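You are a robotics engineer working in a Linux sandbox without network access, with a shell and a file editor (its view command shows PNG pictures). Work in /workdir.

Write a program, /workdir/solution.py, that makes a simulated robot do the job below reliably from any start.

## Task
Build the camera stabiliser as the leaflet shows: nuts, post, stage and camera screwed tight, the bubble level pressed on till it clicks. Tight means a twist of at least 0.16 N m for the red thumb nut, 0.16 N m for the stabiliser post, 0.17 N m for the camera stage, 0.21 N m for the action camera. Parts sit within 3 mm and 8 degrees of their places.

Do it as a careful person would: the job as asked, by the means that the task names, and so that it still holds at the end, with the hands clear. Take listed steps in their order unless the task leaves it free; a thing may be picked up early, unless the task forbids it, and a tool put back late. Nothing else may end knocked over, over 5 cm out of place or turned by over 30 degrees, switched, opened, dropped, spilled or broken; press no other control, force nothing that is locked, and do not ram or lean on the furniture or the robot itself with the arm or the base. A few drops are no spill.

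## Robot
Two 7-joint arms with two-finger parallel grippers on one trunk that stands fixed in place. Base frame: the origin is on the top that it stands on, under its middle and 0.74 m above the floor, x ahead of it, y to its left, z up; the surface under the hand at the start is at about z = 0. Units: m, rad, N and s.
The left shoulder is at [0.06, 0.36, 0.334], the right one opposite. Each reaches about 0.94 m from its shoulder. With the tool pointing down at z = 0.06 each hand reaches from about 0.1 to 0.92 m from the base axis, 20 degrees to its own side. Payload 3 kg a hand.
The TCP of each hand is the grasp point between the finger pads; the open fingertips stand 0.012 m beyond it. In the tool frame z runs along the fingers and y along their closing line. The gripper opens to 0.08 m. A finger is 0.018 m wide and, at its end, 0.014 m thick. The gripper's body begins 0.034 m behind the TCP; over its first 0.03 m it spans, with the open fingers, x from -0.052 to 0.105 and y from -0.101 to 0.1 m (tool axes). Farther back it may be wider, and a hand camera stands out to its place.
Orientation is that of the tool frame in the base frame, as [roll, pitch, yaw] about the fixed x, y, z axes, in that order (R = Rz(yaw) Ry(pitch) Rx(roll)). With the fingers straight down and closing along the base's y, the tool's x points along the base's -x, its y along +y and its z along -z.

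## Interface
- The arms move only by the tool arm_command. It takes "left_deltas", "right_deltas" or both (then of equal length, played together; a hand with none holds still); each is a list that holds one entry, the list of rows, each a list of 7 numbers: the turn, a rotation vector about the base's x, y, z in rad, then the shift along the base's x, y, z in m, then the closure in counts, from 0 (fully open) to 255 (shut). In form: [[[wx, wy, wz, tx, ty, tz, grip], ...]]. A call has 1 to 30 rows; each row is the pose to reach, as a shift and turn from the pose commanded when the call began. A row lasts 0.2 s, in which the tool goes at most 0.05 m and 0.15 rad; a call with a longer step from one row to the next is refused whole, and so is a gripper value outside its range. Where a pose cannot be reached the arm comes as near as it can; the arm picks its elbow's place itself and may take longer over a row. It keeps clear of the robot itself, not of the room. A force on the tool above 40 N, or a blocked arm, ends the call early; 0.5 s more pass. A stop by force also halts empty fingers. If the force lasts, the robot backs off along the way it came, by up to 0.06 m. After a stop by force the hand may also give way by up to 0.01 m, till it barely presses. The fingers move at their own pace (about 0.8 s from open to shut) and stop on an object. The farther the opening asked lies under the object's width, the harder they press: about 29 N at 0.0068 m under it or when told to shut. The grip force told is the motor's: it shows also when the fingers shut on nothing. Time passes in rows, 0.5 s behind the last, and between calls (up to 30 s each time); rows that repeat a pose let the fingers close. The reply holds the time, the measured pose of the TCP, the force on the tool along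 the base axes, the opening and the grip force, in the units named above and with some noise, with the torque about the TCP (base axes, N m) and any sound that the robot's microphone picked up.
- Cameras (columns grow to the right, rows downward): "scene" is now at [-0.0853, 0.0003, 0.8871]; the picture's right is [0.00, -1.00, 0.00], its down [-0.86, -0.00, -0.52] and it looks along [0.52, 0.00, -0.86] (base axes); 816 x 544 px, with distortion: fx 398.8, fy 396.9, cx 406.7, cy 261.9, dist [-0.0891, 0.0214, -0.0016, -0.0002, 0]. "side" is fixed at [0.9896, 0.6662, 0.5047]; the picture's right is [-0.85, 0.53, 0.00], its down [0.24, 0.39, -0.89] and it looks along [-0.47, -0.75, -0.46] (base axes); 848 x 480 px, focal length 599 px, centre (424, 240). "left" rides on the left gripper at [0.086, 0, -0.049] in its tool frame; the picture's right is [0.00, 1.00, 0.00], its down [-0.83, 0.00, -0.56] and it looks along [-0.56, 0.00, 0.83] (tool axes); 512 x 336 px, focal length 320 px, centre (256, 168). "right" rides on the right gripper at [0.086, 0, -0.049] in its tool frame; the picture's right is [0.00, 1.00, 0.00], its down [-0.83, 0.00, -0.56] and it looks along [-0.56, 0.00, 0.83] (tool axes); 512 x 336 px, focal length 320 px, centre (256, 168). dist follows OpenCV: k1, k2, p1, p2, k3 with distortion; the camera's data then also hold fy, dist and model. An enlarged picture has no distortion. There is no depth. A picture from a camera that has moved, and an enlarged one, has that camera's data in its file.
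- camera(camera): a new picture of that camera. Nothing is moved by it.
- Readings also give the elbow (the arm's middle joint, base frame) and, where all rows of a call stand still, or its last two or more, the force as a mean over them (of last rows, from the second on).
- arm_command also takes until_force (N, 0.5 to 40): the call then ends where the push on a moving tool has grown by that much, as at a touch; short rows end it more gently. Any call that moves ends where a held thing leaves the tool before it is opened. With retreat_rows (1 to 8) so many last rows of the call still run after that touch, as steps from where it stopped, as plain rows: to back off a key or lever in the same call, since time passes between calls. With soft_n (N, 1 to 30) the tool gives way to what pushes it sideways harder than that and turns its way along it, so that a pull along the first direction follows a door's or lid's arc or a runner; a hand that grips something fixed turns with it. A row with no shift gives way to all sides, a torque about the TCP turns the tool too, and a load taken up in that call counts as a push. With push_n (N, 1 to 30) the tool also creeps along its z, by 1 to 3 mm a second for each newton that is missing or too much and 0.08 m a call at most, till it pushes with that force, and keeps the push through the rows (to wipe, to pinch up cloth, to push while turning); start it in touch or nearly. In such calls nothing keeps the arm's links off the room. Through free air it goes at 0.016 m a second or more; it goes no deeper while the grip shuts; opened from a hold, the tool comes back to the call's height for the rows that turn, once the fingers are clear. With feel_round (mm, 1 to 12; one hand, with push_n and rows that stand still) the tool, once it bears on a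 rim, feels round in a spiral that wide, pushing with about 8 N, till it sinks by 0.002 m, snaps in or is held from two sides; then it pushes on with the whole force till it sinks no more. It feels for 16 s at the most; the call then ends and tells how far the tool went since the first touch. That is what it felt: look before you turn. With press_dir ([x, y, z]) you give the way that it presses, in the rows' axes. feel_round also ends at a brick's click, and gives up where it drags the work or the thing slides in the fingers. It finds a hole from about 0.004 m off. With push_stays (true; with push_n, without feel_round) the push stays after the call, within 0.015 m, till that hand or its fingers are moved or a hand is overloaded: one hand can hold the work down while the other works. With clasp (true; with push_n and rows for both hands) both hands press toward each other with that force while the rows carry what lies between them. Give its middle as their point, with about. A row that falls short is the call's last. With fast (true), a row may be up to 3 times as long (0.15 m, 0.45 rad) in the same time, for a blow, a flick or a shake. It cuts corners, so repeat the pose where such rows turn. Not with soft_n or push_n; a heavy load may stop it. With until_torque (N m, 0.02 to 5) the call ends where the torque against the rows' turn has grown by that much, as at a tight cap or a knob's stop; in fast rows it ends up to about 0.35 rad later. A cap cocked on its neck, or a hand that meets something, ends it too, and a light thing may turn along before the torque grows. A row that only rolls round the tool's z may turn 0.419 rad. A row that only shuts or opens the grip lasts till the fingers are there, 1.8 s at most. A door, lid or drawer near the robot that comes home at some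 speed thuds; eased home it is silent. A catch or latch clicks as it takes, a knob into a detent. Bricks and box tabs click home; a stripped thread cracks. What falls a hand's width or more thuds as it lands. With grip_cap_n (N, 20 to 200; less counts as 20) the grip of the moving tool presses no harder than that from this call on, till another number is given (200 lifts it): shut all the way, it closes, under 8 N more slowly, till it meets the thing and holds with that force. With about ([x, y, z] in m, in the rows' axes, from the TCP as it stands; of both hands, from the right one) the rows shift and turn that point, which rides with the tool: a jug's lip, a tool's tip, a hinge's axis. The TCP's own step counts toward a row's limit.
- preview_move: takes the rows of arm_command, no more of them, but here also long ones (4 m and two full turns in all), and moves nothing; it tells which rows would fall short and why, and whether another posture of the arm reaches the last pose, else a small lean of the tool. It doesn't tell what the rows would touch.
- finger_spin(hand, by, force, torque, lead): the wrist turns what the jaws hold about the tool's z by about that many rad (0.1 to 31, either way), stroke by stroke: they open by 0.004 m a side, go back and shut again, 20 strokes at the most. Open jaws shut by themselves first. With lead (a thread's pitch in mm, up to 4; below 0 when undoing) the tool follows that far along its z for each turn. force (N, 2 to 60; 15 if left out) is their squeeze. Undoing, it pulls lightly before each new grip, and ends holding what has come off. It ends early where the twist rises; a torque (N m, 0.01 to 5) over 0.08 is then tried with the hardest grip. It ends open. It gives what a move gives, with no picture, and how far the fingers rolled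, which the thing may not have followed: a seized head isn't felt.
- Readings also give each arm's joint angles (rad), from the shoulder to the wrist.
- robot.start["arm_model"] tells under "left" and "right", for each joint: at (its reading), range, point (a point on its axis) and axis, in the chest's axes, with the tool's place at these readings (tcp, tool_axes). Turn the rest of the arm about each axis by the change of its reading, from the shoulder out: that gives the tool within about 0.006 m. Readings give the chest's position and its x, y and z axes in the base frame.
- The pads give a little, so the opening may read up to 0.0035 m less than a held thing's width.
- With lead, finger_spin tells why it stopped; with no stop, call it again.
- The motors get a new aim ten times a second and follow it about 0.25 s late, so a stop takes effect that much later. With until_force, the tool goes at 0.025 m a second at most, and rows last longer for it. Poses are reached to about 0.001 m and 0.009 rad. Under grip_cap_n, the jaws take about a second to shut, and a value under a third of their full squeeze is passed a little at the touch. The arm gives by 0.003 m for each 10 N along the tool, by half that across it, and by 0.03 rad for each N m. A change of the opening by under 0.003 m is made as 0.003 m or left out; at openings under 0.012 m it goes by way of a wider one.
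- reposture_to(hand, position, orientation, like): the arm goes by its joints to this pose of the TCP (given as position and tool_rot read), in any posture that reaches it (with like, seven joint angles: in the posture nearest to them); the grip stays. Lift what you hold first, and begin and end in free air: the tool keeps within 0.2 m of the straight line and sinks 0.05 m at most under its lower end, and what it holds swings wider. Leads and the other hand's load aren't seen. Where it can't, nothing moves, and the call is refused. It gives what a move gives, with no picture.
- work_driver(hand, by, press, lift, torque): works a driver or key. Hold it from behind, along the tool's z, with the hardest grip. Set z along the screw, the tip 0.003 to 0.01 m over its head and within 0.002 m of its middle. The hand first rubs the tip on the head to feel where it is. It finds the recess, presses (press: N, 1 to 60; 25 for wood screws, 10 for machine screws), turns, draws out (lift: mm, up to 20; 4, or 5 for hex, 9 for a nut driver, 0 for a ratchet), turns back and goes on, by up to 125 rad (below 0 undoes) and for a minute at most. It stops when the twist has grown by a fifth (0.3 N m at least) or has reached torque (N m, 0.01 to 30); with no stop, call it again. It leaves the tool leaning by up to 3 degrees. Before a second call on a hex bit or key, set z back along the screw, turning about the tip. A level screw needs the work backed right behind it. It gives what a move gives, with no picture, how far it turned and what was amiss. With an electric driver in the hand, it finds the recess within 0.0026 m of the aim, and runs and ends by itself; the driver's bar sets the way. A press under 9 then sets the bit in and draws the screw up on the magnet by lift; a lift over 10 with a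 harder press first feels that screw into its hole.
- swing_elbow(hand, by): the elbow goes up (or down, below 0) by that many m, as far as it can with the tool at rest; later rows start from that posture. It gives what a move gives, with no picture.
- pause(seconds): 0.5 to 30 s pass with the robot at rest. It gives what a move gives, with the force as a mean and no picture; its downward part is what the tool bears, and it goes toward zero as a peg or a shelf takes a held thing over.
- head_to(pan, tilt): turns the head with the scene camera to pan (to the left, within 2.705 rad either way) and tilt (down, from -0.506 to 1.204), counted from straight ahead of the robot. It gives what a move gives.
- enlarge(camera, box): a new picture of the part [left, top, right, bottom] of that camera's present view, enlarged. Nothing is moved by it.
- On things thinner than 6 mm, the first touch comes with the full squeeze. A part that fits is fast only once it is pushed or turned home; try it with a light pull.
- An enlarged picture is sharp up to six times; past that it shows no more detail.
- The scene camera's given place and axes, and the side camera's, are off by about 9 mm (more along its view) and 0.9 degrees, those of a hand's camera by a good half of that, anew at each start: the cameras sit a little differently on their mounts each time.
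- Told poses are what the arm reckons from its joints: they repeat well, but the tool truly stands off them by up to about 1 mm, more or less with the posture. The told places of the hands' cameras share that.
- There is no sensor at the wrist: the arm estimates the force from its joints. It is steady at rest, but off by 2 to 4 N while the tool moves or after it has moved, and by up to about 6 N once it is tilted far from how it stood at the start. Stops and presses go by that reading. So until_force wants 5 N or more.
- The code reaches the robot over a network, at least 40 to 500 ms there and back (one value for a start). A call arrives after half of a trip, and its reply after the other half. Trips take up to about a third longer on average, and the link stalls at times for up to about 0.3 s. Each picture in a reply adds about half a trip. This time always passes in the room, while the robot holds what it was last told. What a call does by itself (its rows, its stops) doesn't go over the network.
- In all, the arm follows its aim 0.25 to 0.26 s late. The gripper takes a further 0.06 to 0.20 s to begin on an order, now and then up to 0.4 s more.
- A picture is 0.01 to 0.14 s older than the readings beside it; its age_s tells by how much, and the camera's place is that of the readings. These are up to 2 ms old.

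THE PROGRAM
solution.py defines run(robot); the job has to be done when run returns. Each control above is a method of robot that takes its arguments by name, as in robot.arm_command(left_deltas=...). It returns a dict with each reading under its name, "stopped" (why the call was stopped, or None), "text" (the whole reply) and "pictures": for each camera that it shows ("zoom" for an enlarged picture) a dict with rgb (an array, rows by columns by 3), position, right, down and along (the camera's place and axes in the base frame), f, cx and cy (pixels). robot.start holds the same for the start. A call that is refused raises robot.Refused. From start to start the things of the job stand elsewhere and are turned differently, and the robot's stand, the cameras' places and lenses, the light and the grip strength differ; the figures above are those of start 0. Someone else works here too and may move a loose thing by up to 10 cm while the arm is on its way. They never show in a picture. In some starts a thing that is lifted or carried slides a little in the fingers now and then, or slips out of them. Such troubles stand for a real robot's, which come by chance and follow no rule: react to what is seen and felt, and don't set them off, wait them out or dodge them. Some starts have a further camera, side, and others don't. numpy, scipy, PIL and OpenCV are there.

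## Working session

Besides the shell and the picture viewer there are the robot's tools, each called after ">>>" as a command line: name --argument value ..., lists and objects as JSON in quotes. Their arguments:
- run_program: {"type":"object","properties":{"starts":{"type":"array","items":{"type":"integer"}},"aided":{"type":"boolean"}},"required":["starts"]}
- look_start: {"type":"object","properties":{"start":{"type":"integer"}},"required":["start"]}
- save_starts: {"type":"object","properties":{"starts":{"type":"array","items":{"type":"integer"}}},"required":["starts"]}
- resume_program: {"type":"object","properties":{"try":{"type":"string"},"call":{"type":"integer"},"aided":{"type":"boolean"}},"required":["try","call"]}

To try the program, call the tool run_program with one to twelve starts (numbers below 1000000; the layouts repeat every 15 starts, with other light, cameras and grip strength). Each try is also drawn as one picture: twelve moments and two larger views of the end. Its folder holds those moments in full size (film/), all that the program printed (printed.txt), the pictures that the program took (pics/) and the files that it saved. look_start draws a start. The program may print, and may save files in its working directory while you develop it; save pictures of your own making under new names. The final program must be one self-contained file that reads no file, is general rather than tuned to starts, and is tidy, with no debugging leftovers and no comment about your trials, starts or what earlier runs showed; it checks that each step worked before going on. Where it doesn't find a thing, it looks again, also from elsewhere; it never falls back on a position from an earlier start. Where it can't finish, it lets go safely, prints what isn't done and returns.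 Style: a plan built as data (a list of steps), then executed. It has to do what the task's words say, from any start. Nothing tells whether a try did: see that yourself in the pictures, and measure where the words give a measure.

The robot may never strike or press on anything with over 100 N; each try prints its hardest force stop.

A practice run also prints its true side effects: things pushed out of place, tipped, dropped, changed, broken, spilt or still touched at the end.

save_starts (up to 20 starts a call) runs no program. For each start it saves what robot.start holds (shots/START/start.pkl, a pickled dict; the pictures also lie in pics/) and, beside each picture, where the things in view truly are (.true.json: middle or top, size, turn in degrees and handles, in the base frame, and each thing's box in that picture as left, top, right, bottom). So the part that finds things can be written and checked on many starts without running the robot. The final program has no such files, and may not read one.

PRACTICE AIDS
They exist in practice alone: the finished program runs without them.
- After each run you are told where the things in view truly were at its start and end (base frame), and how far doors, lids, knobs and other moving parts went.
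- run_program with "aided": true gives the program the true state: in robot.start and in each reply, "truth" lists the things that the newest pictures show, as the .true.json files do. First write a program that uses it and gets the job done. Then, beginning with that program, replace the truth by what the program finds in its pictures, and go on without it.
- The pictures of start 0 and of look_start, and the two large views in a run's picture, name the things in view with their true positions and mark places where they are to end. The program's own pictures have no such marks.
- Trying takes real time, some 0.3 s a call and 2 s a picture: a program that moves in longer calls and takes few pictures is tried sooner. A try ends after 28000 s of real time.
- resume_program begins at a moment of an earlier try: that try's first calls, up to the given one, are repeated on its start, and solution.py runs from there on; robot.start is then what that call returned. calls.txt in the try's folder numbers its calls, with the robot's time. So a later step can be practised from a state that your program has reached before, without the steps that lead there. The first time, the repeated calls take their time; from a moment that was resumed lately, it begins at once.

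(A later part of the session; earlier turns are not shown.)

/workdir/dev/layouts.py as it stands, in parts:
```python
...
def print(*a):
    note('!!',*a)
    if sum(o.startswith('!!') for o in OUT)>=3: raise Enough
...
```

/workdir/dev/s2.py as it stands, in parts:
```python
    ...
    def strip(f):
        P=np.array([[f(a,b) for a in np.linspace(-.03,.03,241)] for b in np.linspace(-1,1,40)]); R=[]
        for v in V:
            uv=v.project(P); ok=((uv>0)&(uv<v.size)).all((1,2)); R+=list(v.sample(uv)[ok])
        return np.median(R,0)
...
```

>>> run_program --starts '[93,94,95,96,97,98,99,100,101,102,103,105]' --aided true

```text
start 93: the program ran to its end; ended at 1418 s after 771 calls; force stops 2, the hardest at 40 N; side effects: none; picture: runs/030_start93/film.png
truly, at the start (base frame, m): large counterweight middle [0.641, -0.276, 0.017], turned 5.0 degrees; large counterweight middle [0.315, -0.053, 0.005], turned 48.0 degrees; small counterweight middle [0.526, -0.389, 0.005], turned -36.0 degrees; large counterweight middle [0.42, -0.099, 0.017], turned -99.0 degrees; large counterweight middle [0.45, -0.397, 0.005], turned -14.0 degrees; small counterweight middle [0.36, -0.126, 0.017], turned -91.0 degrees; bearing ring middle [0.64, 0.161, 0.016], turned 86.0 degrees; gimbal handle middle [0.286, 0.246, 0.014], turned -170.0 degrees; top collar middle [0.435, 0.311, 0.018], turned 153.0 degrees; red thumb nut middle [0.351, -0.32, 0.019], turned -131.0 degrees; red thumb nut middle [0.635, -0.13, 0.019], turned -20.0 degrees; stabiliser post middle [0.41, 0.2, 0.095], turned 90.0 degrees; camera stage middle [0.39, 0.111, 0.026], turned 117.0 degrees; action camera middle [0.511, 0.246, 0.032], turned 102.0 degrees; bubble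 level middle [0.57, 0.021, 0.019], turned -154.0 degrees; stabiliser foot middle [0.495, 0.0, 0.039], turned 90.0 degrees
truly, at the end (base frame, m): large counterweight middle [0.497, 0.071, 0.039], turned -87.0 degrees; large counterweight middle [0.495, -0.073, 0.029], turned -43.0 degrees; small counterweight middle [0.495, -0.073, 0.048], turned 39.0 degrees; large counterweight middle [0.497, 0.07, 0.029], turned -131.0 degrees; large counterweight middle [0.495, -0.073, 0.039], turned 56.0 degrees; small counterweight middle [0.497, 0.07, 0.048], turned -172.0 degrees; bearing ring middle [0.496, -0.001, 0.144], turned 2.0 degrees; gimbal handle middle [0.521, -0.001, 0.126], turned 89.0 degrees; top collar middle [0.496, -0.001, 0.173], turned -111.0 degrees; red thumb nut middle [0.495, -0.073, 0.06], turned -165.0 degrees; red thumb nut middle [0.497, 0.071, 0.06], turned -115.0 degrees; stabiliser post middle [0.496, -0.001, 0.107], turned -116.0 degrees; camera stage middle [0.496, -0.001, 0.193], turned -127.0 degrees; action camera middle [0.499, -0.001, 0.227], turned 90.0 degrees; bubble level middle [0.496, -0.001, 0.253], turned 174.0 degrees; tour t-shirt middle [0.286, -0.486, 0.035], its own corners (two of the hem, then the upper outer ends) [[0.262, -0.426, 0.001], [0.309, -0.477, 0.001], [0.275, -0.592, 0.001], [0.247, -0.511, 0.001]], the middle of its top edge [0.264, -0.502, 0.077], 17% lying open
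put on a large counterweight: the fingers met something on their way to the large counterweight
left 0 t 1417.5 wall 3333

start 94: the program ran to its end; ended at 1413 s after 783 calls; force stops 0; side effects: none; picture: runs/030_start94/film.png
truly, at the start (base frame, m): large counterweight middle [0.464, -0.23, 0.017], turned -125.0 degrees; large counterweight middle [0.291, -0.277, 0.005], turned -38.0 degrees; small counterweight middle [0.575, -0.354, 0.014], turned -171.0 degrees; large counterweight middle [0.338, -0.108, 0.014], turned 137.0 degrees; large counterweight middle [0.645, -0.184, 0.017], turned 28.0 degrees; small counterweight middle [0.47, -0.314, 0.017], turned 48.0 degrees; bearing ring middle [0.378, 0.324, 0.016], turned -86.0 degrees; gimbal handle middle [0.307, 0.241, 0.015], turned 24.0 degrees; top collar middle [0.335, 0.046, 0.012], turned 131.0 degrees; red thumb nut middle [0.336, -0.356, 0.01], turned -21.0 degrees; red thumb nut middle [0.645, -0.364, 0.007], turned 118.0 degrees; stabiliser post middle [0.41, 0.2, 0.095], turned 90.0 degrees; camera stage middle [0.409, 0.098, 0.026], turned -137.0 degrees; action camera middle [0.532, 0.161, 0.032], turned 36.0 degrees; bubble level middle [0.636, 0.015, 0.019], turned 111.0 degrees; stabiliser foot middle [0.495, 0.0, 0.039], turned 90.0 degrees
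truly, at the end (base frame, m): large counterweight middle [0.493, -0.073, 0.029], turned -37.0 degrees; large counterweight middle [0.494, -0.073, 0.039], turned 36.0 degrees; small counterweight middle [0.493, -0.072, 0.048], turned -146.0 degrees; large counterweight middle [0.497, 0.071, 0.029], turned 172.0 degrees; large counterweight middle [0.498, 0.071, 0.039], turned 90.0 degrees; small counterweight middle [0.497, 0.071, 0.048], turned 143.0 degrees; bearing ring middle [0.495, -0.001, 0.143], turned 131.0 degrees; gimbal handle middle [0.52, -0.001, 0.127], turned 88.0 degrees; top collar middle [0.496, 0.0, 0.173], turned 147.0 degrees; red thumb nut middle [0.497, 0.071, 0.06], turned 77.0 degrees; red thumb nut middle [0.493, -0.073, 0.06], turned -89.0 degrees; stabiliser post middle [0.495, -0.001, 0.107], turned 95.0 degrees; camera stage middle [0.495, -0.001, 0.193], turned -38.0 degrees; action camera middle [0.499, -0.001, 0.227], turned 92.0 degrees; bubble level middle [0.495, -0.001, 0.253], turned 81.0 degrees; tour t-shirt middle [0.286, -0.486, 0.035], its own corners (two of the hem, then the upper outer ends) [[0.262, -0.426, 0.001], [0.309, -0.477, 0.001], [0.275, -0.592, 0.001], [0.247, -0.511, 0.001]], the middle of its top edge [0.264, -0.502, 0.077], 17% lying open
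left 0 t 1413.1 wall 3424

start 95: the program ran to its end; ended at 1342 s after 778 calls; force stops 0; side effects: none; picture: runs/030_start95/film.png
truly, at the start (base frame, m): large counterweight middle [0.574, -0.135, 0.017], turned 63.0 degrees; large counterweight middle [0.378, -0.227, 0.017], turned -4.0 degrees; small counterweight middle [0.419, -0.105, 0.017], turned 56.0 degrees; large counterweight middle [0.624, -0.225, 0.017], turned -132.0 degrees; large counterweight middle [0.349, -0.072, 0.017], turned 142.0 degrees; small counterweight middle [0.391, -0.167, 0.017], turned 96.0 degrees; bearing ring middle [0.545, 0.301, 0.016], turned -135.0 degrees; gimbal handle middle [0.296, 0.151, 0.014], turned 161.0 degrees; top collar middle [0.576, 0.033, 0.018], turned 37.0 degrees; red thumb nut middle [0.567, -0.3, 0.019], turned 173.0 degrees; red thumb nut middle [0.519, -0.37, 0.007], turned -117.0 degrees; stabiliser post middle [0.41, 0.2, 0.095], turned 90.0 degrees; camera stage middle [0.466, 0.201, 0.026], turned 66.0 degrees; action camera middle [0.336, 0.288, 0.029], turned 6.0 degrees; bubble level middle [0.624, 0.365, 0.011], turned -6.0 degrees; stabiliser foot middle [0.495, 0.0, 0.039], turned 90.0 degrees
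truly, at the end (base frame, m): large counterweight middle [0.498, 0.072, 0.029], turned -26.0 degrees; large counterweight middle [0.498, 0.072, 0.039], turned -43.0 degrees; small counterweight middle [0.497, 0.073, 0.048], turned 13.0 degrees; large counterweight middle [0.496, -0.072, 0.039], turned -57.0 degrees; large counterweight middle [0.495, -0.072, 0.029], turned 53.0 degrees; small counterweight middle [0.495, -0.072, 0.048], turned 28.0 degrees; bearing ring middle [0.497, 0.0, 0.144], turned -93.0 degrees; gimbal handle middle [0.522, -0.001, 0.126], turned 89.0 degrees; top collar middle [0.497, 0.0, 0.173], turned -79.0 degrees; red thumb nut middle [0.498, 0.072, 0.06], turned 161.0 degrees; red thumb nut middle [0.495, -0.072, 0.06], turned 22.0 degrees; stabiliser post middle [0.497, 0.0, 0.107], turned -107.0 degrees; camera stage middle [0.497, 0.0, 0.193], turned 120.0 degrees; action camera middle [0.5, 0.0, 0.227], turned 92.0 degrees; bubble level middle [0.497, 0.0, 0.253], turned -36.0 degrees; tour t-shirt middle [0.286, -0.486, 0.035], its own corners (two of the hem, then the upper outer ends) [[0.262, -0.426, 0.001], [0.309, -0.477, 0.001], [0.276, -0.592, 0.001], [0.247, -0.51, 0.001]], the middle of its top edge [0.265, -0.502, 0.077], 17% lying open
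screw on a thumb nut: the two views of the red thumb nut do not agree
left 0 t 1342.4 wall 3143

start 96: the program ran to its end; ended at 1318 s after 715 calls; force stops 0; side effects: none; picture: runs/030_start96/film.png
truly, at the start (base frame, m): large counterweight middle [0.637, -0.244, 0.017], turned 132.0 degrees; large counterweight middle [0.456, -0.245, 0.017], turned 112.0 degrees; small counterweight middle [0.62, -0.162, 0.017], turned -105.0 degrees; large counterweight middle [0.39, -0.517, 0.005], turned -178.0 degrees; large counterweight middle [0.361, -0.23, 0.017], turned -129.0 degrees; small counterweight middle [0.598, -0.5, 0.005], turned -10.0 degrees; bearing ring middle [0.352, -0.064, 0.016], turned 173.0 degrees; gimbal handle middle [0.549, 0.085, 0.026], turned -3.0 degrees; top collar middle [0.628, -0.063, 0.018], turned -65.0 degrees; red thumb nut middle [0.555, -0.194, 0.019], turned 68.0 degrees; red thumb nut middle [0.463, -0.325, 0.019], turned -152.0 degrees; stabiliser post middle [0.41, 0.1, 0.095], turned 90.0 degrees; camera stage middle [0.483, 0.057, 0.026], turned 125.0 degrees; action camera middle [0.325, 0.174, 0.025], turned 0.0 degrees; bubble level middle [0.654, -0.012, 0.019], turned 23.0 degrees; tour t-shirt middle [0.286, -0.586, 0.035], its own corners (two of the hem, then the upper outer ends) [[0.262, -0.526, 0.001], [0.309, -0.577, 0.001], [0.276, -0.692, 0.001], [0.247, -0.61, 0.001]], the middle of its top edge [0.265, -0.602, 0.077], 17% lying open
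truly, at the end (base frame, m): large counterweight middle [0.495, -0.029, 0.039], turned -152.0 degrees; large counterweight middle [0.495, -0.029, 0.029], turned 37.0 degrees; small counterweight middle [0.495, -0.029, 0.048], turned -30.0 degrees; large counterweight middle [0.493, -0.173, 0.039], turned -104.0 degrees; large counterweight middle [0.493, -0.173, 0.029], turned -51.0 degrees; small counterweight middle [0.494, -0.173, 0.048], turned 57.0 degrees; bearing ring middle [0.495, -0.101, 0.143], turned -132.0 degrees; gimbal handle middle [0.52, -0.101, 0.127], turned 89.0 degrees; top collar middle [0.495, -0.101, 0.173], turned 7.0 degrees; red thumb nut middle [0.496, -0.029, 0.06], turned 130.0 degrees; red thumb nut middle [0.494, -0.173, 0.06], turned 161.0 degrees; stabiliser post middle [0.495, -0.101, 0.107], turned -149.0 degrees; camera stage middle [0.495, -0.101, 0.193], turned -114.0 degrees; action camera middle [0.498, -0.101, 0.227], turned 89.0 degrees; bubble level middle [0.495, -0.101, 0.253], turned 51.0 degrees; tour t-shirt middle [0.286, -0.586, 0.033], its own corners (two of the hem, then the upper outer ends) [[0.262, -0.526, 0.001], [0.309, -0.577, 0.001], [0.276, -0.692, 0.002], [0.247, -0.61, 0.001]], the middle of its top edge [0.262, -0.601, 0.076], 17% lying open
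put on a small counterweight: the fingers did not close well on the small counterweight
left 0 t 1318.4 wall 3439

start 97: the program ran to its end; ended at 1413 s after 791 calls; force stops 0; side effects: none; picture: runs/030_start97/film.png
truly, at the start (base frame, m): large counterweight middle [0.569, -0.291, 0.005], turned 128.0 degrees; large counterweight middle [0.423, -0.179, 0.017], turned -175.0 degrees; small counterweight middle [0.612, 0.078, 0.017], turned -75.0 degrees; large counterweight middle [0.576, -0.143, 0.017], turned -29.0 degrees; large counterweight middle [0.347, -0.264, 0.012], turned 1.0 degrees; small counterweight middle [0.33, 0.033, 0.011], turned 152.0 degrees; bearing ring middle [0.619, 0.194, 0.016], turned 107.0 degrees; gimbal handle middle [0.292, 0.288, 0.014], turned -157.0 degrees; top collar middle [0.658, 0.399, 0.018], turned -30.0 degrees; red thumb nut middle [0.423, -0.04, 0.019], turned -132.0 degrees; red thumb nut middle [0.461, -0.263, 0.013], turned -178.0 degrees; stabiliser post middle [0.41, 0.3, 0.095], turned 90.0 degrees; camera stage middle [0.459, 0.377, 0.026], turned -66.0 degrees; action camera middle [0.559, 0.285, 0.032], turned 139.0 degrees; bubble level middle [0.637, 0.446, 0.019], turned -179.0 degrees; stabiliser foot middle [0.495, 0.1, 0.039], turned 90.0 degrees
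truly, at the end (base frame, m): large counterweight middle [0.493, 0.029, 0.039], turned -160.0 degrees; large counterweight middle [0.493, 0.028, 0.029], turned 97.0 degrees; small counterweight middle [0.497, 0.173, 0.048], turned -165.0 degrees; large counterweight middle [0.497, 0.173, 0.029], turned -122.0 degrees; large counterweight middle [0.498, 0.172, 0.039], turned -23.0 degrees; small counterweight middle [0.494, 0.028, 0.048], turned -165.0 degrees; bearing ring middle [0.495, 0.101, 0.144], turned 113.0 degrees; gimbal handle middle [0.521, 0.1, 0.126], turned 89.0 degrees; top collar middle [0.496, 0.1, 0.173], turned -32.0 degrees; red thumb nut middle [0.498, 0.173, 0.06], turned -68.0 degrees; red thumb nut middle [0.494, 0.029, 0.06], turned 41.0 degrees; stabiliser post middle [0.496, 0.101, 0.107], turned 61.0 degrees; camera stage middle [0.496, 0.101, 0.193], turned 37.0 degrees; action camera middle [0.499, 0.101, 0.227], turned 91.0 degrees; bubble level middle [0.496, 0.101, 0.253], turned 150.0 degrees; orange patch lead middle [0.34, 0.65, 0.003]
put on the bearing ring: the bearing ring slipped out of the fingers
put on the handle: the gimbal handle slipped out of the fingers
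left 0 t 1413.0 wall 3285

start 98: the program ran to its end; ended at 1380 s after 745 calls; force stops 0; side effects: none; picture: runs/030_start98/film.png
truly, at the start (base frame, m): large counterweight middle [0.369, -0.409, 0.017], turned 173.0 degrees; large counterweight middle [0.325, -0.301, 0.011], turned 178.0 degrees; small counterweight middle [0.553, -0.433, 0.017], turned 110.0 degrees; large counterweight middle [0.471, -0.42, 0.017], turned 93.0 degrees; large counterweight middle [0.564, -0.29, 0.017], turned -155.0 degrees; small counterweight middle [0.6, -0.149, 0.017], turned 160.0 degrees; bearing ring middle [0.617, -0.079, 0.016], turned 113.0 degrees; gimbal handle middle [0.56, 0.074, 0.026], turned 146.0 degrees; top collar middle [0.663, 0.145, 0.018], turned 164.0 degrees; red thumb nut middle [0.498, -0.494, 0.007], turned -161.0 degrees; red thumb nut middle [0.368, -0.227, 0.019], turned -48.0 degrees; stabiliser post middle [0.41, 0.1, 0.095], turned 90.0 degrees; camera stage middle [0.478, 0.082, 0.026], turned -179.0 degrees; action camera middle [0.364, 0.015, 0.032], turned -44.0 degrees; bubble level middle [0.686, 0.04, 0.011], turned 113.0 degrees; stabiliser foot middle [0.495, -0.1, 0.039], turned 90.0 degrees
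truly, at the end (base frame, m): large counterweight middle [0.494, -0.173, 0.039], turned -107.0 degrees; large counterweight middle [0.494, -0.173, 0.029], turned 104.0 degrees; small counterweight middle [0.494, -0.173, 0.048], turned 180.0 degrees; large counterweight middle [0.496, -0.029, 0.039], turned 137.0 degrees; large counterweight middle [0.496, -0.029, 0.029], turned -67.0 degrees; small counterweight middle [0.496, -0.029, 0.048], turned -156.0 degrees; bearing ring middle [0.496, -0.101, 0.143], turned 62.0 degrees; gimbal handle middle [0.521, -0.102, 0.127], turned 88.0 degrees; top collar middle [0.496, -0.101, 0.173], turned -133.0 degrees; red thumb nut middle [0.494, -0.173, 0.06], turned -36.0 degrees; red thumb nut middle [0.497, -0.029, 0.06], turned -19.0 degrees; stabiliser post middle [0.495, -0.101, 0.107], turned -156.0 degrees; camera stage middle [0.495, -0.101, 0.193], turned -72.0 degrees; action camera middle [0.499, -0.101, 0.227], turned 92.0 degrees; bubble level middle [0.495, -0.101, 0.253], turned 120.0 degrees; tour t-shirt middle [0.286, -0.586, 0.035], its own corners (two of the hem, then the upper outer ends) [[0.262, -0.526, 0.001], [0.309, -0.577, 0.001], [0.276, -0.692, 0.001], [0.247, -0.61, 0.001]], the middle of its top edge [0.265, -0.602, 0.077], 17% lying open
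put on a large counterweight: the fingers did not close well on the large counterweight
screw on the camera: the action camera has moved
left 0 t 1379.5 wall 3216

start 99: the program ran to its end; ended at 1479 s after 755 calls; force stops 0; side effects: none; picture: runs/030_start99/film.png
truly, at the start (base frame, m): large counterweight middle [0.392, -0.129, 0.017], turned -108.0 degrees; large counterweight middle [0.399, 0.078, 0.017], turned -99.0 degrees; small counterweight middle [0.508, -0.092, 0.017], turned 88.0 degrees; large counterweight middle [0.321, 0.059, 0.005], turned -37.0 degrees; large counterweight middle [0.319, -0.203, 0.005], turned 64.0 degrees; small counterweight middle [0.413, -0.259, 0.012], turned -157.0 degrees; bearing ring middle [0.643, 0.204, 0.016], turned 59.0 degrees; gimbal handle middle [0.512, 0.443, 0.02], turned -86.0 degrees; top collar middle [0.557, 0.084, 0.018], turned 34.0 degrees; red thumb nut middle [0.458, -0.179, 0.019], turned -138.0 degrees; red thumb nut middle [0.376, -0.037, 0.019], turned 156.0 degrees; stabiliser post middle [0.41, 0.3, 0.095], turned 90.0 degrees; camera stage middle [0.354, 0.246, 0.026], turned -104.0 degrees; action camera middle [0.506, 0.253, 0.032], turned -143.0 degrees; bubble level middle [0.66, 0.413, 0.019], turned -141.0 degrees; stabiliser foot middle [0.495, 0.1, 0.039], turned 90.0 degrees
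truly, at the end (base frame, m): large counterweight middle [0.504, 0.173, 0.039], turned 168.0 degrees; large counterweight middle [0.503, 0.172, 0.029], turned -105.0 degrees; small counterweight middle [0.504, 0.173, 0.048], turned 8.0 degrees; large counterweight middle [0.488, 0.029, 0.029], turned 3.0 degrees; large counterweight middle [0.487, 0.029, 0.039], turned 100.0 degrees; small counterweight middle [0.488, 0.029, 0.048], turned -114.0 degrees; bearing ring middle [0.496, 0.101, 0.144], turned -43.0 degrees; gimbal handle middle [0.521, 0.098, 0.126], turned 84.0 degrees; top collar middle [0.496, 0.101, 0.173], turned 78.0 degrees; red thumb nut middle [0.488, 0.029, 0.06], turned 11.0 degrees; red thumb nut middle [0.504, 0.172, 0.06], turned 109.0 degrees; stabiliser post middle [0.496, 0.101, 0.107], turned 36.0 degrees; camera stage middle [0.496, 0.101, 0.193], turned 22.0 degrees; action camera middle [0.499, 0.101, 0.227], turned 87.0 degrees; bubble level middle [0.496, 0.101, 0.253], turned -131.0 degrees; orange patch lead middle [0.34, 0.65, 0.003]
left 0 t 1478.9 wall 3618

start 100: the program ran to its end; ended at 1520 s after 752 calls; force stops 0; side effects: none; picture: runs/030_start100/film.png
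truly, at the start (base frame, m): large counterweight middle [0.392, -0.093, 0.017], turned 114.0 degrees; large counterweight middle [0.374, -0.181, 0.017], turned 74.0 degrees; small counterweight middle [0.565, -0.338, 0.017], turned 143.0 degrees; large counterweight middle [0.404, -0.25, 0.017], turned 14.0 degrees; large counterweight middle [0.608, -0.132, 0.017], turned -1.0 degrees; small counterweight middle [0.65, -0.049, 0.017], turned -141.0 degrees; bearing ring middle [0.459, 0.349, 0.016], turned 58.0 degrees; gimbal handle middle [0.568, 0.166, 0.026], turned -97.0 degrees; top collar middle [0.671, 0.098, 0.013], turned 57.0 degrees; red thumb nut middle [0.463, -0.392, 0.007], turned 39.0 degrees; red thumb nut middle [0.566, -0.27, 0.019], turned 37.0 degrees; stabiliser post middle [0.41, 0.2, 0.095], turned 90.0 degrees; camera stage middle [0.389, 0.094, 0.026], turned 94.0 degrees; action camera middle [0.601, 0.302, 0.032], turned -51.0 degrees; bubble level middle [0.631, 0.054, 0.019], turned 126.0 degrees; stabiliser foot middle [0.495, 0.0, 0.039], turned 90.0 degrees
truly, at the end (base frame, m): large counterweight middle [0.505, 0.07, 0.029], turned 31.0 degrees; large counterweight middle [0.505, 0.07, 0.039], turned -21.0 degrees; small counterweight middle [0.489, -0.073, 0.048], turned -152.0 degrees; large counterweight middle [0.489, -0.073, 0.039], turned -84.0 degrees; large counterweight middle [0.489, -0.073, 0.029], turned -82.0 degrees; small counterweight middle [0.505, 0.07, 0.048], turned 139.0 degrees; bearing ring middle [0.497, -0.002, 0.143], turned -40.0 degrees; gimbal handle middle [0.522, -0.004, 0.127], turned 84.0 degrees; top collar middle [0.497, -0.002, 0.173], turned 136.0 degrees; red thumb nut middle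 [0.489, -0.073, 0.06], turned 163.0 degrees; red thumb nut middle [0.505, 0.07, 0.06], turned 175.0 degrees; stabiliser post middle [0.497, -0.002, 0.107], turned -149.0 degrees; camera stage middle [0.497, -0.002, 0.193], turned -153.0 degrees; action camera middle [0.501, -0.002, 0.227], turned 85.0 degrees; bubble level middle [0.497, -0.002, 0.253], turned 79.0 degrees; tour t-shirt middle [0.286, -0.486, 0.035], its own corners (two of the hem, then the upper outer ends) [[0.262, -0.426, 0.001], [0.309, -0.477, 0.001], [0.276, -0.592, 0.001], [0.247, -0.51, 0.001]], the middle of its top edge [0.265, -0.502, 0.077], 17% lying open
put on the collar: the top collar is not where it was seen
put on the collar: the two views of the top collar do not agree
put on the collar: the two views of the top collar do not agree
put on the collar: the two views of the top collar do not agree
left 0 t 1520.1 wall 3631

start 101: the program ran to its end; ended at 1296 s after 682 calls; force stops 0; side effects: none; picture: runs/030_start101/film.png
truly, at the start (base frame, m): large counterweight middle [0.391, -0.092, 0.017], turned -54.0 degrees; large counterweight middle [0.359, -0.225, 0.017], turned -98.0 degrees; small counterweight middle [0.629, -0.192, 0.017], turned 173.0 degrees; large counterweight middle [0.513, -0.28, 0.017], turned -95.0 degrees; large counterweight middle [0.591, -0.058, 0.017], turned -98.0 degrees; small counterweight middle [0.372, -0.289, 0.017], turned 58.0 degrees; bearing ring middle [0.664, 0.218, 0.016], turned -164.0 degrees; gimbal handle middle [0.364, 0.108, 0.026], turned 92.0 degrees; top collar middle [0.561, 0.01, 0.018], turned -27.0 degrees; red thumb nut middle [0.627, -0.115, 0.019], turned 55.0 degrees; red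 thumb nut middle [0.643, -0.377, 0.007], turned -152.0 degrees; stabiliser post middle [0.41, 0.2, 0.095], turned 90.0 degrees; camera stage middle [0.534, 0.161, 0.026], turned -171.0 degrees; action camera middle [0.551, 0.261, 0.032], turned 157.0 degrees; bubble level middle [0.64, 0.174, 0.019], turned -105.0 degrees; stabiliser foot middle [0.495, 0.0, 0.039], turned 90.0 degrees
truly, at the end (base frame, m): large counterweight middle [0.491, -0.072, 0.029], turned -133.0 degrees; large counterweight middle [0.499, 0.072, 0.039], turned 153.0 degrees; small counterweight middle [0.499, 0.072, 0.048], turned 95.0 degrees; large counterweight middle [0.491, -0.072, 0.039], turned -6.0 degrees; large counterweight middle [0.499, 0.072, 0.029], turned 154.0 degrees; small counterweight middle [0.492, -0.072, 0.048], turned -34.0 degrees; bearing ring middle [0.495, 0.001, 0.143], turned -131.0 degrees; gimbal handle middle [0.521, -0.001, 0.127], turned 87.0 degrees; top collar middle [0.495, 0.001, 0.173], turned 32.0 degrees; red thumb nut middle [0.499, 0.072, 0.06], turned -1.0 degrees; red thumb nut middle [0.492, -0.072, 0.06], turned -12.0 degrees; stabiliser post middle [0.495, 0.0, 0.107], turned -141.0 degrees; camera stage middle [0.495, 0.0, 0.193], turned -25.0 degrees; action camera middle [0.499, 0.0, 0.227], turned 89.0 degrees; bubble level middle [0.495, 0.0, 0.253], turned -77.0 degrees; tour t-shirt middle [0.286, -0.486, 0.035], its own corners (two of the hem, then the upper outer ends) [[0.262, -0.426, 0.001], [0.309, -0.477, 0.001], [0.275, -0.592, 0.001], [0.247, -0.511, 0.001]], the middle of its top edge [0.264, -0.502, 0.077], 17% lying open
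left 0 t 1295.6 wall 3243

start 102: the program ran to its end; ended at 1482 s after 799 calls; force stops 0; side effects: none; picture: runs/030_start102/film.png
truly, at the start (base frame, m): large counterweight middle [0.371, -0.273, 0.017], turned -156.0 degrees; large counterweight middle [0.637, -0.135, 0.017], turned 74.0 degrees; small counterweight middle [0.421, -0.099, 0.017], turned 6.0 degrees; large counterweight middle [0.385, -0.199, 0.017], turned -1.0 degrees; large counterweight middle [0.374, -0.393, 0.005], turned 114.0 degrees; small counterweight middle [0.313, -0.109, 0.005], turned -159.0 degrees; bearing ring middle [0.658, 0.023, 0.016], turned 134.0 degrees; gimbal handle middle [0.307, 0.121, 0.015], turned 25.0 degrees; top collar middle [0.419, 0.052, 0.018], turned -67.0 degrees; red thumb nut middle [0.455, -0.199, 0.019], turned 15.0 degrees; red thumb nut middle [0.326, -0.185, 0.007], turned -65.0 degrees; stabiliser post middle [0.41, 0.2, 0.095], turned 90.0 degrees; camera stage middle [0.371, 0.254, 0.026], turned 9.0 degrees; action camera middle [0.603, 0.151, 0.032], turned -25.0 degrees; bubble level middle [0.585, 0.046, 0.019], turned 42.0 degrees; stabiliser foot middle [0.495, 0.0, 0.039], turned 90.0 degrees
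truly, at the end (base frame, m): large counterweight middle [0.496, 0.071, 0.039], turned 122.0 degrees; large counterweight middle [0.495, 0.072, 0.029], turned -11.0 degrees; small counterweight middle [0.495, 0.071, 0.048], turned -36.0 degrees; large counterweight middle [0.494, -0.073, 0.029], turned -21.0 degrees; large counterweight middle [0.493, -0.072, 0.039], turned 110.0 degrees; small counterweight middle [0.494, -0.072, 0.048], turned -133.0 degrees; bearing ring middle [0.495, 0.0, 0.144], turned 129.0 degrees; gimbal handle middle [0.519, -0.001, 0.126], turned 89.0 degrees; top collar middle [0.495, 0.0, 0.173], turned -59.0 degrees; red thumb nut middle [0.496, 0.072, 0.06], turned 161.0 degrees; red thumb nut middle [0.493, -0.072, 0.06], turned 23.0 degrees; stabiliser post middle [0.494, 0.0, 0.107], turned -140.0 degrees; camera stage middle [0.494, 0.0, 0.193], turned -115.0 degrees; action camera middle [0.498, 0.0, 0.227], turned 90.0 degrees; bubble level middle [0.494, 0.0, 0.253], turned 116.0 degrees; tour t-shirt middle [0.286, -0.486, 0.035], its own corners (two of the hem, then the upper outer ends) [[0.262, -0.426, 0.001], [0.309, -0.477, 0.001], [0.275, -0.592, 0.001], [0.247, -0.511, 0.001]], the middle of its top edge [0.264, -0.502, 0.077], 17% lying open
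put on a large counterweight: the large counterweight has moved
put on a small counterweight: the small counterweight slipped out of the fingers
screw on a thumb nut: the red thumb nut slipped out of the fingers
put on the handle: the gimbal handle slipped out of the fingers
left 0 t 1482.2 wall 3355

start 103: the program ran to its end; ended at 1276 s after 738 calls; force stops 0; side effects: none; picture: runs/030_start103/film.png
truly, at the start (base frame, m): large counterweight middle [0.405, -0.395, 0.017], turned 90.0 degrees; large counterweight middle [0.614, -0.152, 0.017], turned 114.0 degrees; small counterweight middle [0.647, -0.509, 0.005], turned 15.0 degrees; large counterweight middle [0.569, -0.243, 0.017], turned 122.0 degrees; large counterweight middle [0.474, -0.391, 0.017], turned -29.0 degrees; small counterweight middle [0.424, -0.151, 0.017], turned -94.0 degrees; bearing ring middle [0.663, -0.231, 0.016], turned -115.0 degrees; gimbal handle middle [0.351, 0.217, 0.02], turned 170.0 degrees; top collar middle [0.674, 0.092, 0.012], turned -53.0 degrees; red thumb nut middle [0.387, -0.477, 0.007], turned 82.0 degrees; red thumb nut middle [0.475, -0.227, 0.019], turned -3.0 degrees; stabiliser post middle [0.41, 0.1, 0.095], turned 90.0 degrees; camera stage middle [0.358, 0.014, 0.026], turned 17.0 degrees; action camera middle [0.54, 0.153, 0.032], turned -48.0 degrees; bubble level middle [0.412, -0.064, 0.019], turned -164.0 degrees; tour t-shirt middle [0.286, -0.586, 0.035], its own corners (two of the hem, then the upper outer ends) [[0.262, -0.526, 0.001], [0.309, -0.577, 0.001], [0.276, -0.692, 0.001], [0.247, -0.61, 0.001]], the middle of its top edge [0.265, -0.602, 0.077], 17% lying open
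truly, at the end (base frame, m): large counterweight middle [0.493, -0.173, 0.039], turned 103.0 degrees; large counterweight middle [0.5, -0.029, 0.029], turned 33.0 degrees; small counterweight middle [0.493, -0.173, 0.048], turned 91.0 degrees; large counterweight middle [0.493, -0.173, 0.029], turned 34.0 degrees; large counterweight middle [0.501, -0.029, 0.039], turned -74.0 degrees; small counterweight middle [0.5, -0.029, 0.048], turned -112.0 degrees; bearing ring middle [0.496, -0.101, 0.144], turned -37.0 degrees; gimbal handle middle [0.521, -0.102, 0.126], turned 87.0 degrees; top collar middle [0.497, -0.101, 0.173], turned -161.0 degrees; red thumb nut middle [0.493, -0.173, 0.06], turned -147.0 degrees; red thumb nut middle [0.5, -0.029, 0.06], turned 142.0 degrees; stabiliser post middle [0.496, -0.101, 0.107], turned -151.0 degrees; camera stage middle [0.496, -0.101, 0.193], turned 174.0 degrees; action camera middle [0.5, -0.101, 0.227], turned 86.0 degrees; bubble level middle [0.497, -0.101, 0.253], turned 161.0 degrees; tour t-shirt middle [0.286, -0.586, 0.035], its own corners (two of the hem, then the upper outer ends) [[0.262, -0.526, 0.001], [0.309, -0.577, 0.001], [0.276, -0.692, 0.001], [0.247, -0.61, 0.001]], the middle of its top edge [0.265, -0.602, 0.077], 17% lying open
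put on the handle: the fingers did not close well on the gimbal handle
left 0 t 1275.8 wall 3094

start 105: the program ran to its end; ended at 1373 s after 736 calls; force stops 0; side effects: none; picture: runs/030_start105/film.png
truly, at the start (base frame, m): large counterweight middle [0.311, -0.319, 0.005], turned -131.0 degrees; large counterweight middle [0.411, -0.161, 0.017], turned -104.0 degrees; small counterweight middle [0.495, -0.149, 0.017], turned 82.0 degrees; large counterweight middle [0.621, -0.231, 0.017], turned -150.0 degrees; large counterweight middle [0.571, -0.392, 0.005], turned 117.0 degrees; small counterweight middle [0.426, -0.358, 0.013], turned 2.0 degrees; bearing ring middle [0.671, -0.051, 0.012], turned -159.0 degrees; gimbal handle middle [0.395, 0.27, 0.052], turned -147.0 degrees; top collar middle [0.641, 0.302, 0.018], turned -47.0 degrees; red thumb nut middle [0.374, -0.051, 0.019], turned -92.0 degrees; red thumb nut middle [0.331, -0.241, 0.013], turned 81.0 degrees; stabiliser post middle [0.41, 0.2, 0.095], turned 90.0 degrees; camera stage middle [0.484, 0.296, 0.026], turned 102.0 degrees; action camera middle [0.551, 0.274, 0.032], turned 89.0 degrees; bubble level middle [0.655, 0.109, 0.019], turned -105.0 degrees; tour t-shirt middle [0.286, -0.486, 0.035], its own corners (two of the hem, then the upper outer ends) [[0.262, -0.426, 0.001], [0.309, -0.477, 0.001], [0.275, -0.592, 0.001], [0.247, -0.511, 0.001]], the middle of its top edge [0.264, -0.502, 0.077], 17% lying open
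truly, at the end (base frame, m): large counterweight middle [0.5, 0.072, 0.039], turned 142.0 degrees; large counterweight middle [0.5, 0.072, 0.029], turned 165.0 degrees; small counterweight middle [0.5, 0.072, 0.048], turned -10.0 degrees; large counterweight middle [0.492, -0.071, 0.029], turned -78.0 degrees; large counterweight middle [0.491, -0.072, 0.039], turned -172.0 degrees; small counterweight middle [0.492, -0.072, 0.048], turned 21.0 degrees; bearing ring middle [0.495, 0.001, 0.143], turned -19.0 degrees; gimbal handle middle [0.521, -0.003, 0.127], turned 83.0 degrees; top collar middle [0.496, 0.0, 0.173], turned -3.0 degrees; red thumb nut middle [0.5, 0.072, 0.06], turned -132.0 degrees; red thumb nut middle [0.491, -0.072, 0.06], turned -146.0 degrees; stabiliser post middle [0.496, 0.0, 0.107], turned 29.0 degrees; camera stage middle [0.496, 0.0, 0.193], turned 155.0 degrees; action camera middle [0.499, 0.0, 0.227], turned 89.0 degrees; bubble level middle [0.496, 0.0, 0.253], turned -77.0 degrees; tour t-shirt middle [0.286, -0.486, 0.035], its own corners (two of the hem, then the upper outer ends) [[0.262, -0.426, 0.001], [0.309, -0.477, 0.001], [0.275, -0.592, 0.001], [0.247, -0.511, 0.001]], the middle of its top edge [0.265, -0.502, 0.077], 17% lying open
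left 0 t 1373.2 wall 3351
```

```bash
cd /workdir && pgrep -af layouts.py | cut -c1-150; cat tmp/lay_[abcd].txt | awk '$2=="ok"' | wc -l; cat tmp/lay_[abcd].txt | wc -l; cat tmp/lay_[abcd].txt | awk '$2!="ok"' | python -c "
import sys,re
for l in sys.stdin:
    w=l.split(' ',1); parts=re.findall(r'(?:\S+@\S+ lean\S+ m\S+ )?(?:!! .*?(?= !!| ->| [lr]:| \[handle| \|| LIMIT)|LIMIT \[.*?\] \[.*?\])',l)
    print(w[0],' ; '.join(parts)[:420],l[l.rfind('| left'):].strip())
"
```

```text
79
110
0 !! put on the bearing ring: found no way to take the bearing ring | left 0 cpu 40
2 l:hand@326,330/t90 lean22 m10 !! put on the handle: found no place to put the gimbal handle down | left 0 cpu 45
18 LIMIT [ 0.2 -0.5 -0.7  2.9 -0.6  0.7 -3.7] [ 0.35 -0.48  0.18] | left 0 cpu 37
26 !! put on a large counterweight: found no way to take the large counterweight ; LIMIT [-0.3 -0.1  0.8  2.3  0.1  0.9 -3.7] [ 0.49 -0.11  0.28] ; !! put on a large counterweight: found no way to take the large counterweight ; !! put on a large counterweight: found no way to take the large counterweight [([478.0, -230.0, 17.0], [0.0, 0.0, 1.0]), ([624.0, -214.0, 17.0], [0.0, 0.0, 1.0]), ([429.0, -291.0, 5.0], [0.0, 0.0 | left 19 cpu 849
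34 !! screw on the camera: found no way to take the action camera ; !! screw on the camera: found no way to take the action camera ; !! screw on the camera: found no way to take the action camera [([579.0, 201.0, 39.0], [0.62, 0.78, -0.0])] | left 4 cpu 78
46 !! screw on the camera: found no way to take the action camera ; !! screw on the camera: found no way to take the action camera ; !! screw on the camera: found no way to take the action camera [([579.0, 201.0, 36.0], [0.45, 0.89, -0.0])] | left 4 cpu 218
50 !! put on a large counterweight: found no way to take the large counterweight ; !! put on a large counterweight: found no way to take the large counterweight ; !! put on a large counterweight: found no way to take the large counterweight [([405.0, -264.0, 11.0], [0.21, 0.21, 0.95]), ([370.0, -211.0, 17.0], [0.0, 0.0, 1.0]), ([627.0, -182.0, 17.0], [0.0, 0.0, 1.0]), ([522.0, -167.0, 17.0], [0.0, 0.0, 1.0])] | left 19 cpu 557
56 LIMIT [-0.   0.5  1.1  2.4 -0.7  0.7 -3.7] [0.29 0.08 0.13] ; !! screw on the camera: found no way to take the action camera ; !! screw on the camera: found no way to take the action camera ; !! screw on the camera: found no way to take the action camera [([579.0, 300.0, 39.0], [0.62, 0.78, -0.0])] | left 4 cpu 124
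11 !! screw on the camera: found no way to take the action camera ; !! screw on the camera: found no way to take the action camera ; !! screw on the camera: found no way to take the action camera [([331.0, 195.0, 26.0], [0.37, 0.87, -0.32])] | left 4 cpu 42
19 LIMIT [ 1.1  2.2  0.6 -1.6 -0.2  2.8  0.6] [ 0.5  -0.22  0.28] | left 0 cpu 33
21 l:stag@361,237/t0 lean0 m4 !! screw on the stage: found no free way | left 0 cpu 54
25 !! screw on the camera: found no way to take the action camera ; !! screw on the camera: found no way to take the action camera ; !! screw on the camera: found no way to take the action camera [([594.0, 291.0, 36.0], [0.45, 0.89, 0.0])] | left 4 cpu 223
35 !! screw on the camera: found no way to take the action camera ; !! screw on the camera: found no way to take the action camera ; !! screw on the camera: found no way to take the action camera [([579.0, 300.0, 39.0], [0.62, 0.78, -0.0])] | left 4 cpu 128
41 !! screw on the camera: found no way to take the action camera ; !! screw on the camera: found no way to take the action camera ; !! screw on the camera: found no way to take the action camera [([579.0, 300.0, 39.0], [0.62, 0.78, 0.0])] | left 4 cpu 88
60 LIMIT [ 0.2 -0.5 -0.6  2.9 -0.4  0.7 -3.7] [ 0.37 -0.46  0.18] | left 0 cpu 98
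62 !! screw on the camera: found no way to take the action camera ; !! screw on the camera: found no way to take the action camera ; !! screw on the camera: found no way to take the action camera [([579.0, 300.0, 36.0], [0.45, 0.89, -0.0])] | left 4 cpu 406
64 !! screw on the camera: found no way to take the action camera ; !! screw on the camera: found no way to take the action camera ; !! screw on the camera: found no way to take the action camera [([579.0, 201.0, 39.0], [0.62, 0.78, -0.0])] | left 4 cpu 156
76 !! screw on the camera: found no way to take the action camera ; !! screw on the camera: found no way to take the action camera ; !! screw on the camera: found no way to take the action camera [([594.0, 291.0, 36.0], [0.45, 0.89, -0.0])] | left 4 cpu 140
78 LIMIT [-0.3  0.6  0.7  2.2 -0.7  0.6 -3.6] [0.55 0.1  0.08] | left 0 cpu 42
80 !! screw on the camera: found no way to take the action camera ; !! screw on the camera: found no way to take the action camera ; !! screw on the camera: found no way to take the action camera [([594.0, 375.0, 36.0], [0.45, 0.89, -0.0])] | left 4 cpu 158
86 LIMIT [ 0.2  0.5  0.9  2.2 -0.7  0.7 -3.7] [0.29 0.12 0.12] | left 0 cpu 39
92 l:came@332,151/t94 lean4 m18 LIMIT [ 0.7  0.5 -0.6  2.2  0.1  0.7  2.1] [0.58 0.36 0.07] ; LIMIT [ 0.6  0.5 -0.6  2.1  0.   0.8  2.1] [0.59 0.35 0.1 ] | left 0 cpu 44
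98 LIMIT [ 0.7 -0.2 -0.3  2.9 -0.1  0.4 -3.6] [0.36 0.22 0.14] ; !! screw on the camera: found no way to take the action camera ; !! screw on the camera: found no way to take the action camera ; !! screw on the camera: found no way to take the action camera [([579.0, 300.0, 39.0], [0.62, 0.78, 0.0])] | left 4 cpu 99
61 LIMIT [ 0.6 -0.5 -0.6  2.9 -0.4  0.6 -3.7] [ 0.38 -0.33  0.18] | left 0 cpu 51
87 LIMIT [ 0.2 -0.5 -0.7  2.9 -0.5  0.7 -3.7] [ 0.36 -0.47  0.18] | left 0 cpu 83
93 !! screw on the camera: found no way to take the action camera ; !! screw on the camera: found no way to take the action camera ; !! screw on the camera: found no way to take the action camera [([594.0, 191.0, 36.0], [0.45, 0.89, -0.0])] | left 4 cpu 293
97 LIMIT [-0.2  0.6  0.8  2.  -0.6  0.8 -3.7] [0.56 0.01 0.14] ; !! screw on a thumb nut: found no way to take the red thumb nut | left 0 cpu 102
99 !! put on a large counterweight: found no way to take the large counterweight ; !! put on a large counterweight: found no way to take the large counterweight ; !! put on a large counterweight: found no way to take the large counterweight [([398.0, -348.0, 17.0], [0.0, 0.0, 1.0]), ([574.0, -503.0, 5.0], [0.0, 0.0, 1.0]), ([506.0, -411.0, 17.0], [-0.0, -0.0, 1.0]), ([566.0, -321.0, 17.0], [-0.0, 0.0, 1.0])] | left 19 cpu 483
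105 !! press on the bubble level: found no way to take the bubble level ; !! press on the bubble level: found no way to take the bubble level ; !! press on the bubble level: found no way to take the bubble level [([332.0, 195.0, 7.0], [-0.0, 0.0, 1.0])] | left 3 cpu 38
111 !! put on the bearing ring: found no free way ; LIMIT [-0.2  0.4  0.8  2.1 -0.4  0.7 -3.7] [0.53 0.03 0.16] | left 0 cpu 38
113 !! screw on the camera: found no way to take the action camera ; !! screw on the camera: found no way to take the action camera ; !! screw on the camera: found no way to take the action camera [([564.0, 270.0, 36.0], [0.45, 0.89, -0.0])] | left 4 cpu 188
```

```bash
cd /workdir && grep -n -B9 -A3 -m1 "FAILED the fingers met" runs/030_start93/log.txt | cut -c1-330; grep -n "above 40\|force limit\|overload\|backed" runs/030_start93/log.txt | cut -c1-420 | head -5; echo; awk '/=== STEP 15/{f=1} /=== STEP 16/{exit} f' runs/030_start100/log.txt | grep "collar\|FAILED\|> search" | cut -c1-190 | head -40
```

```text
123-   63  125.5    . r  n9 g0 p [297.9 -29.  125.9] yaw -59.9 tilt 0.2 F [1.0, 0.3, 0.5] T [0.12, 0.05, 0.09] gap 80.0 gf 0 el 0.55 q [-0.7  0.8  1.5  2.6 -1.2  0.9 -3.5] 
124-   65  129.5    . r  n13 g0 p [320.1 -48.7  92.5] yaw -150.1 tilt 0.1 F [1.5, -0.1, 1.4] T [0.05, 0.04, 0.09] gap 80.0 gf 0 el 0.59 q [-0.5  0.5  1.2  2.6 -1.   0.6 -2.1] 
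125-   66  129.5    large counterweight [315.  -53.1   0. ] yaw 1.7 tilt 0.0 s0.55 | err [ 0.  -0.1  0. ] true yaw 48.0 tilt 0
126-   66  129.5   > grip right large counterweight  
127-   67  132.7    . r  n3 g63 p [314.5 -53.4  68.3] yaw -163.4 tilt 0.3 F [1.5, 1.4, -0.1] T [-0.15, -0.04, 0.14] gap 60.0 gf 0 el 0.59 q  
128-   68  132.7    likeness grip 0.65 large counterweight [314.8 -53.4  -0.1] yaw 1.7 tilt 0.0 s0.55 | err [-0.2 -0.4 -0.1] true yaw 48.0 tilt 0
129-   69  133.8    . r  n1 g63 p [314.8 -53.1  58.6] yaw -163.3 tilt 0.2 F [0.5, -0.4, -0.1] T [-0.03, -0.03, 0.29] gap 60.0 gf 0 el 0.59 q  
130-   70  136.2    . r  n5 g63 _force=8 p [314.7 -53.6  22.2] yaw -163.3 tilt 0.3 F [2.5, 0.2, -0.3] T [-0.09, 0.11, -0.04] gap 60.0 gf 0 el 0.56 q  stops so far: 1, the hardest at 40 N | stopped in row 5: the force on the tool passed its limit at 40 N (the readings are from after the stop); 
131-   71  137.2    . r  n3 g63 _force=8 p [314.4 -54.3  22. ] yaw -163.3 tilt 0.4 F [2.5, -0.3, -0.3] T [0.07, 0.12, -0.15] gap 60.0 gf 1 el 0.56 q  stops so far: 1, the hardest at 40 N | stopped in row 2: F was asked; the commanded pose now lies on the row's line, as far along as the tool got
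132:   71  137.2    FAILED the fingers met something on their way to the large counterweight
133-   71  137.2   FAILED the fingers met something on their way to the large counterweight
134-   71  137.2  > free_hands
135-   72  138.4   . r  n1 g25 p [314.4 -54.2  22. ] yaw -163.3 tilt 0.4 F [2.5, 0.2, 0.3] T [0.04, 0.26, 0.1] gap 72.0 gf 0 el 0.56 q  stops so far: 1, the hardest at 40 N

  477  887.0  === STEP 15 put on the collar wall 2291
  477  887.0   > examine left top collar
  479  896.9    FAILED the top collar is not where it was seen
  479  896.9   FAILED the top collar is not where it was seen
  485  906.9   top collar [501.1 -42.3  33.4] yaw 1.5 tilt 55.3 s0.50 | err [-166.4 -140.7   23.5] true yaw 56.0 tilt 45
  485  906.9  === STEP 15 put on the collar wall 2357
  485  906.9   > examine left top collar
  489  940.8    FAILED the two views of the top collar do not agree
  489  940.8   FAILED the two views of the top collar do not agree
  495  950.5   top collar [501.1 -42.1  33.4] yaw 1.5 tilt 55.3 s0.50 | err [-166.3 -140.6   23.5] true yaw 56.0 tilt 45
  495  950.5  === STEP 15 put on the collar wall 2434
  495  950.5   > examine left top collar
  500  987.0    FAILED the two views of the top collar do not agree
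  500  987.0   FAILED the two views of the top collar do not agree
  506  997.1   top collar [502.2 -30.3  33.5] yaw -2.6 tilt 55.6 s0.30 | err [-165.3 -128.8   23.6] true yaw 56.0 tilt 45
  506  997.1  === STEP 15 put on the collar wall 2536
  506  997.1   > examine left top collar
  510 1027.6    FAILED the two views of the top collar do not agree
  510 1027.6   FAILED the two views of the top collar do not agree
  516 1036.4   top collar [670.7 100.2   8.1] yaw -0.3 tilt 41.4 s0.27 | err [ 2.3  2.2 -0.8] true yaw 56.0 tilt 45
  516 1036.4  === STEP 15 put on the collar wall 2611
  516 1036.4   > examine left top collar
  520 1063.7    top collar [668.4  97.8   8.7] yaw 0.3 tilt 44.6 s0.44 | err [ 0.3 -0.2 -0.4] true yaw 56.0 tilt 45
  520 1063.7   > restage left top collar
  520 1063.7    > grip left top collar  
  522 1069.1     likeness grip 0.59 top collar [668.4  98.6   8.7] yaw 0.3 tilt 44.6 s0.44 | err [ 0.2  0.5 -0.3] true yaw 56.0 tilt 45
  528 1076.8    likeness measure_load 0.49 top collar [668.2  98.4  63.4] yaw 0.3 tilt 44.9 s0.44 | err [0.1 0.4 0.3] true yaw 56.0 tilt 45
  528 1076.8    likeness measure_load 0.47 top collar [669.1  98.3  62.1] yaw 0.3 tilt 44.6 s0.44 | err [ 0.9  0.3 -1. ] true yaw 56.0 tilt 45
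  528 1076.8    likeness measure_load 0.27 top collar [669.4  98.7  58.5] yaw 0.7 tilt 52.0 s0.44 | err [ 1.7  0.7 -5.1] true yaw 56.0 tilt 45
  532 1085.0   > examine left top collar
  536 1093.3    top collar [531.5 174.1  12. ] yaw 178.5 tilt 0.0 s0.66 | err [ 0.5  0.1 -0.5] true yaw 76.0 tilt 0
  536 1093.3   > grip left top collar  
  538 1096.2    likeness grip 0.79 top collar [531.5 174.3  12. ] yaw 178.5 tilt 0.0 s0.66 | err [ 0.5  0.3 -0.5] true yaw 76.0 tilt 0
  545 1107.9    likeness measure_load 0.87 top collar [496.5  -1.5 234.5] yaw -96.8 tilt 0.4 s0.66 | err [-0.5  0.5 -0. ] true yaw 161.0 tilt 0
  545 1107.9    likeness measure_load 0.88 top collar [497.   -1.6 234.1] yaw -96.8 tilt 0.2 s0.66 | err [ 0.   0.4 -0.4] true yaw 161.0 tilt 0
  545 1107.9    likeness measure_load 0.25 top collar [499.5  -2.1 229. ] yaw -96.8 tilt 5.8 s0.66 | err [ 1.9 -0.1 -5.6] true yaw 161.0 tilt 0
  550 1116.3  > sight left  top collar
  552 1118.2   height 1.5 True top collar [497.   -0.8 169.5] yaw 83.7 tilt 0.0 s0.58 | err [0.  0.2 1. ] true yaw 162.0 tilt 4 foot stabiliser foot [496.9  -0.8  12. ] yaw 83.7 tilt 0.0 s0.
```

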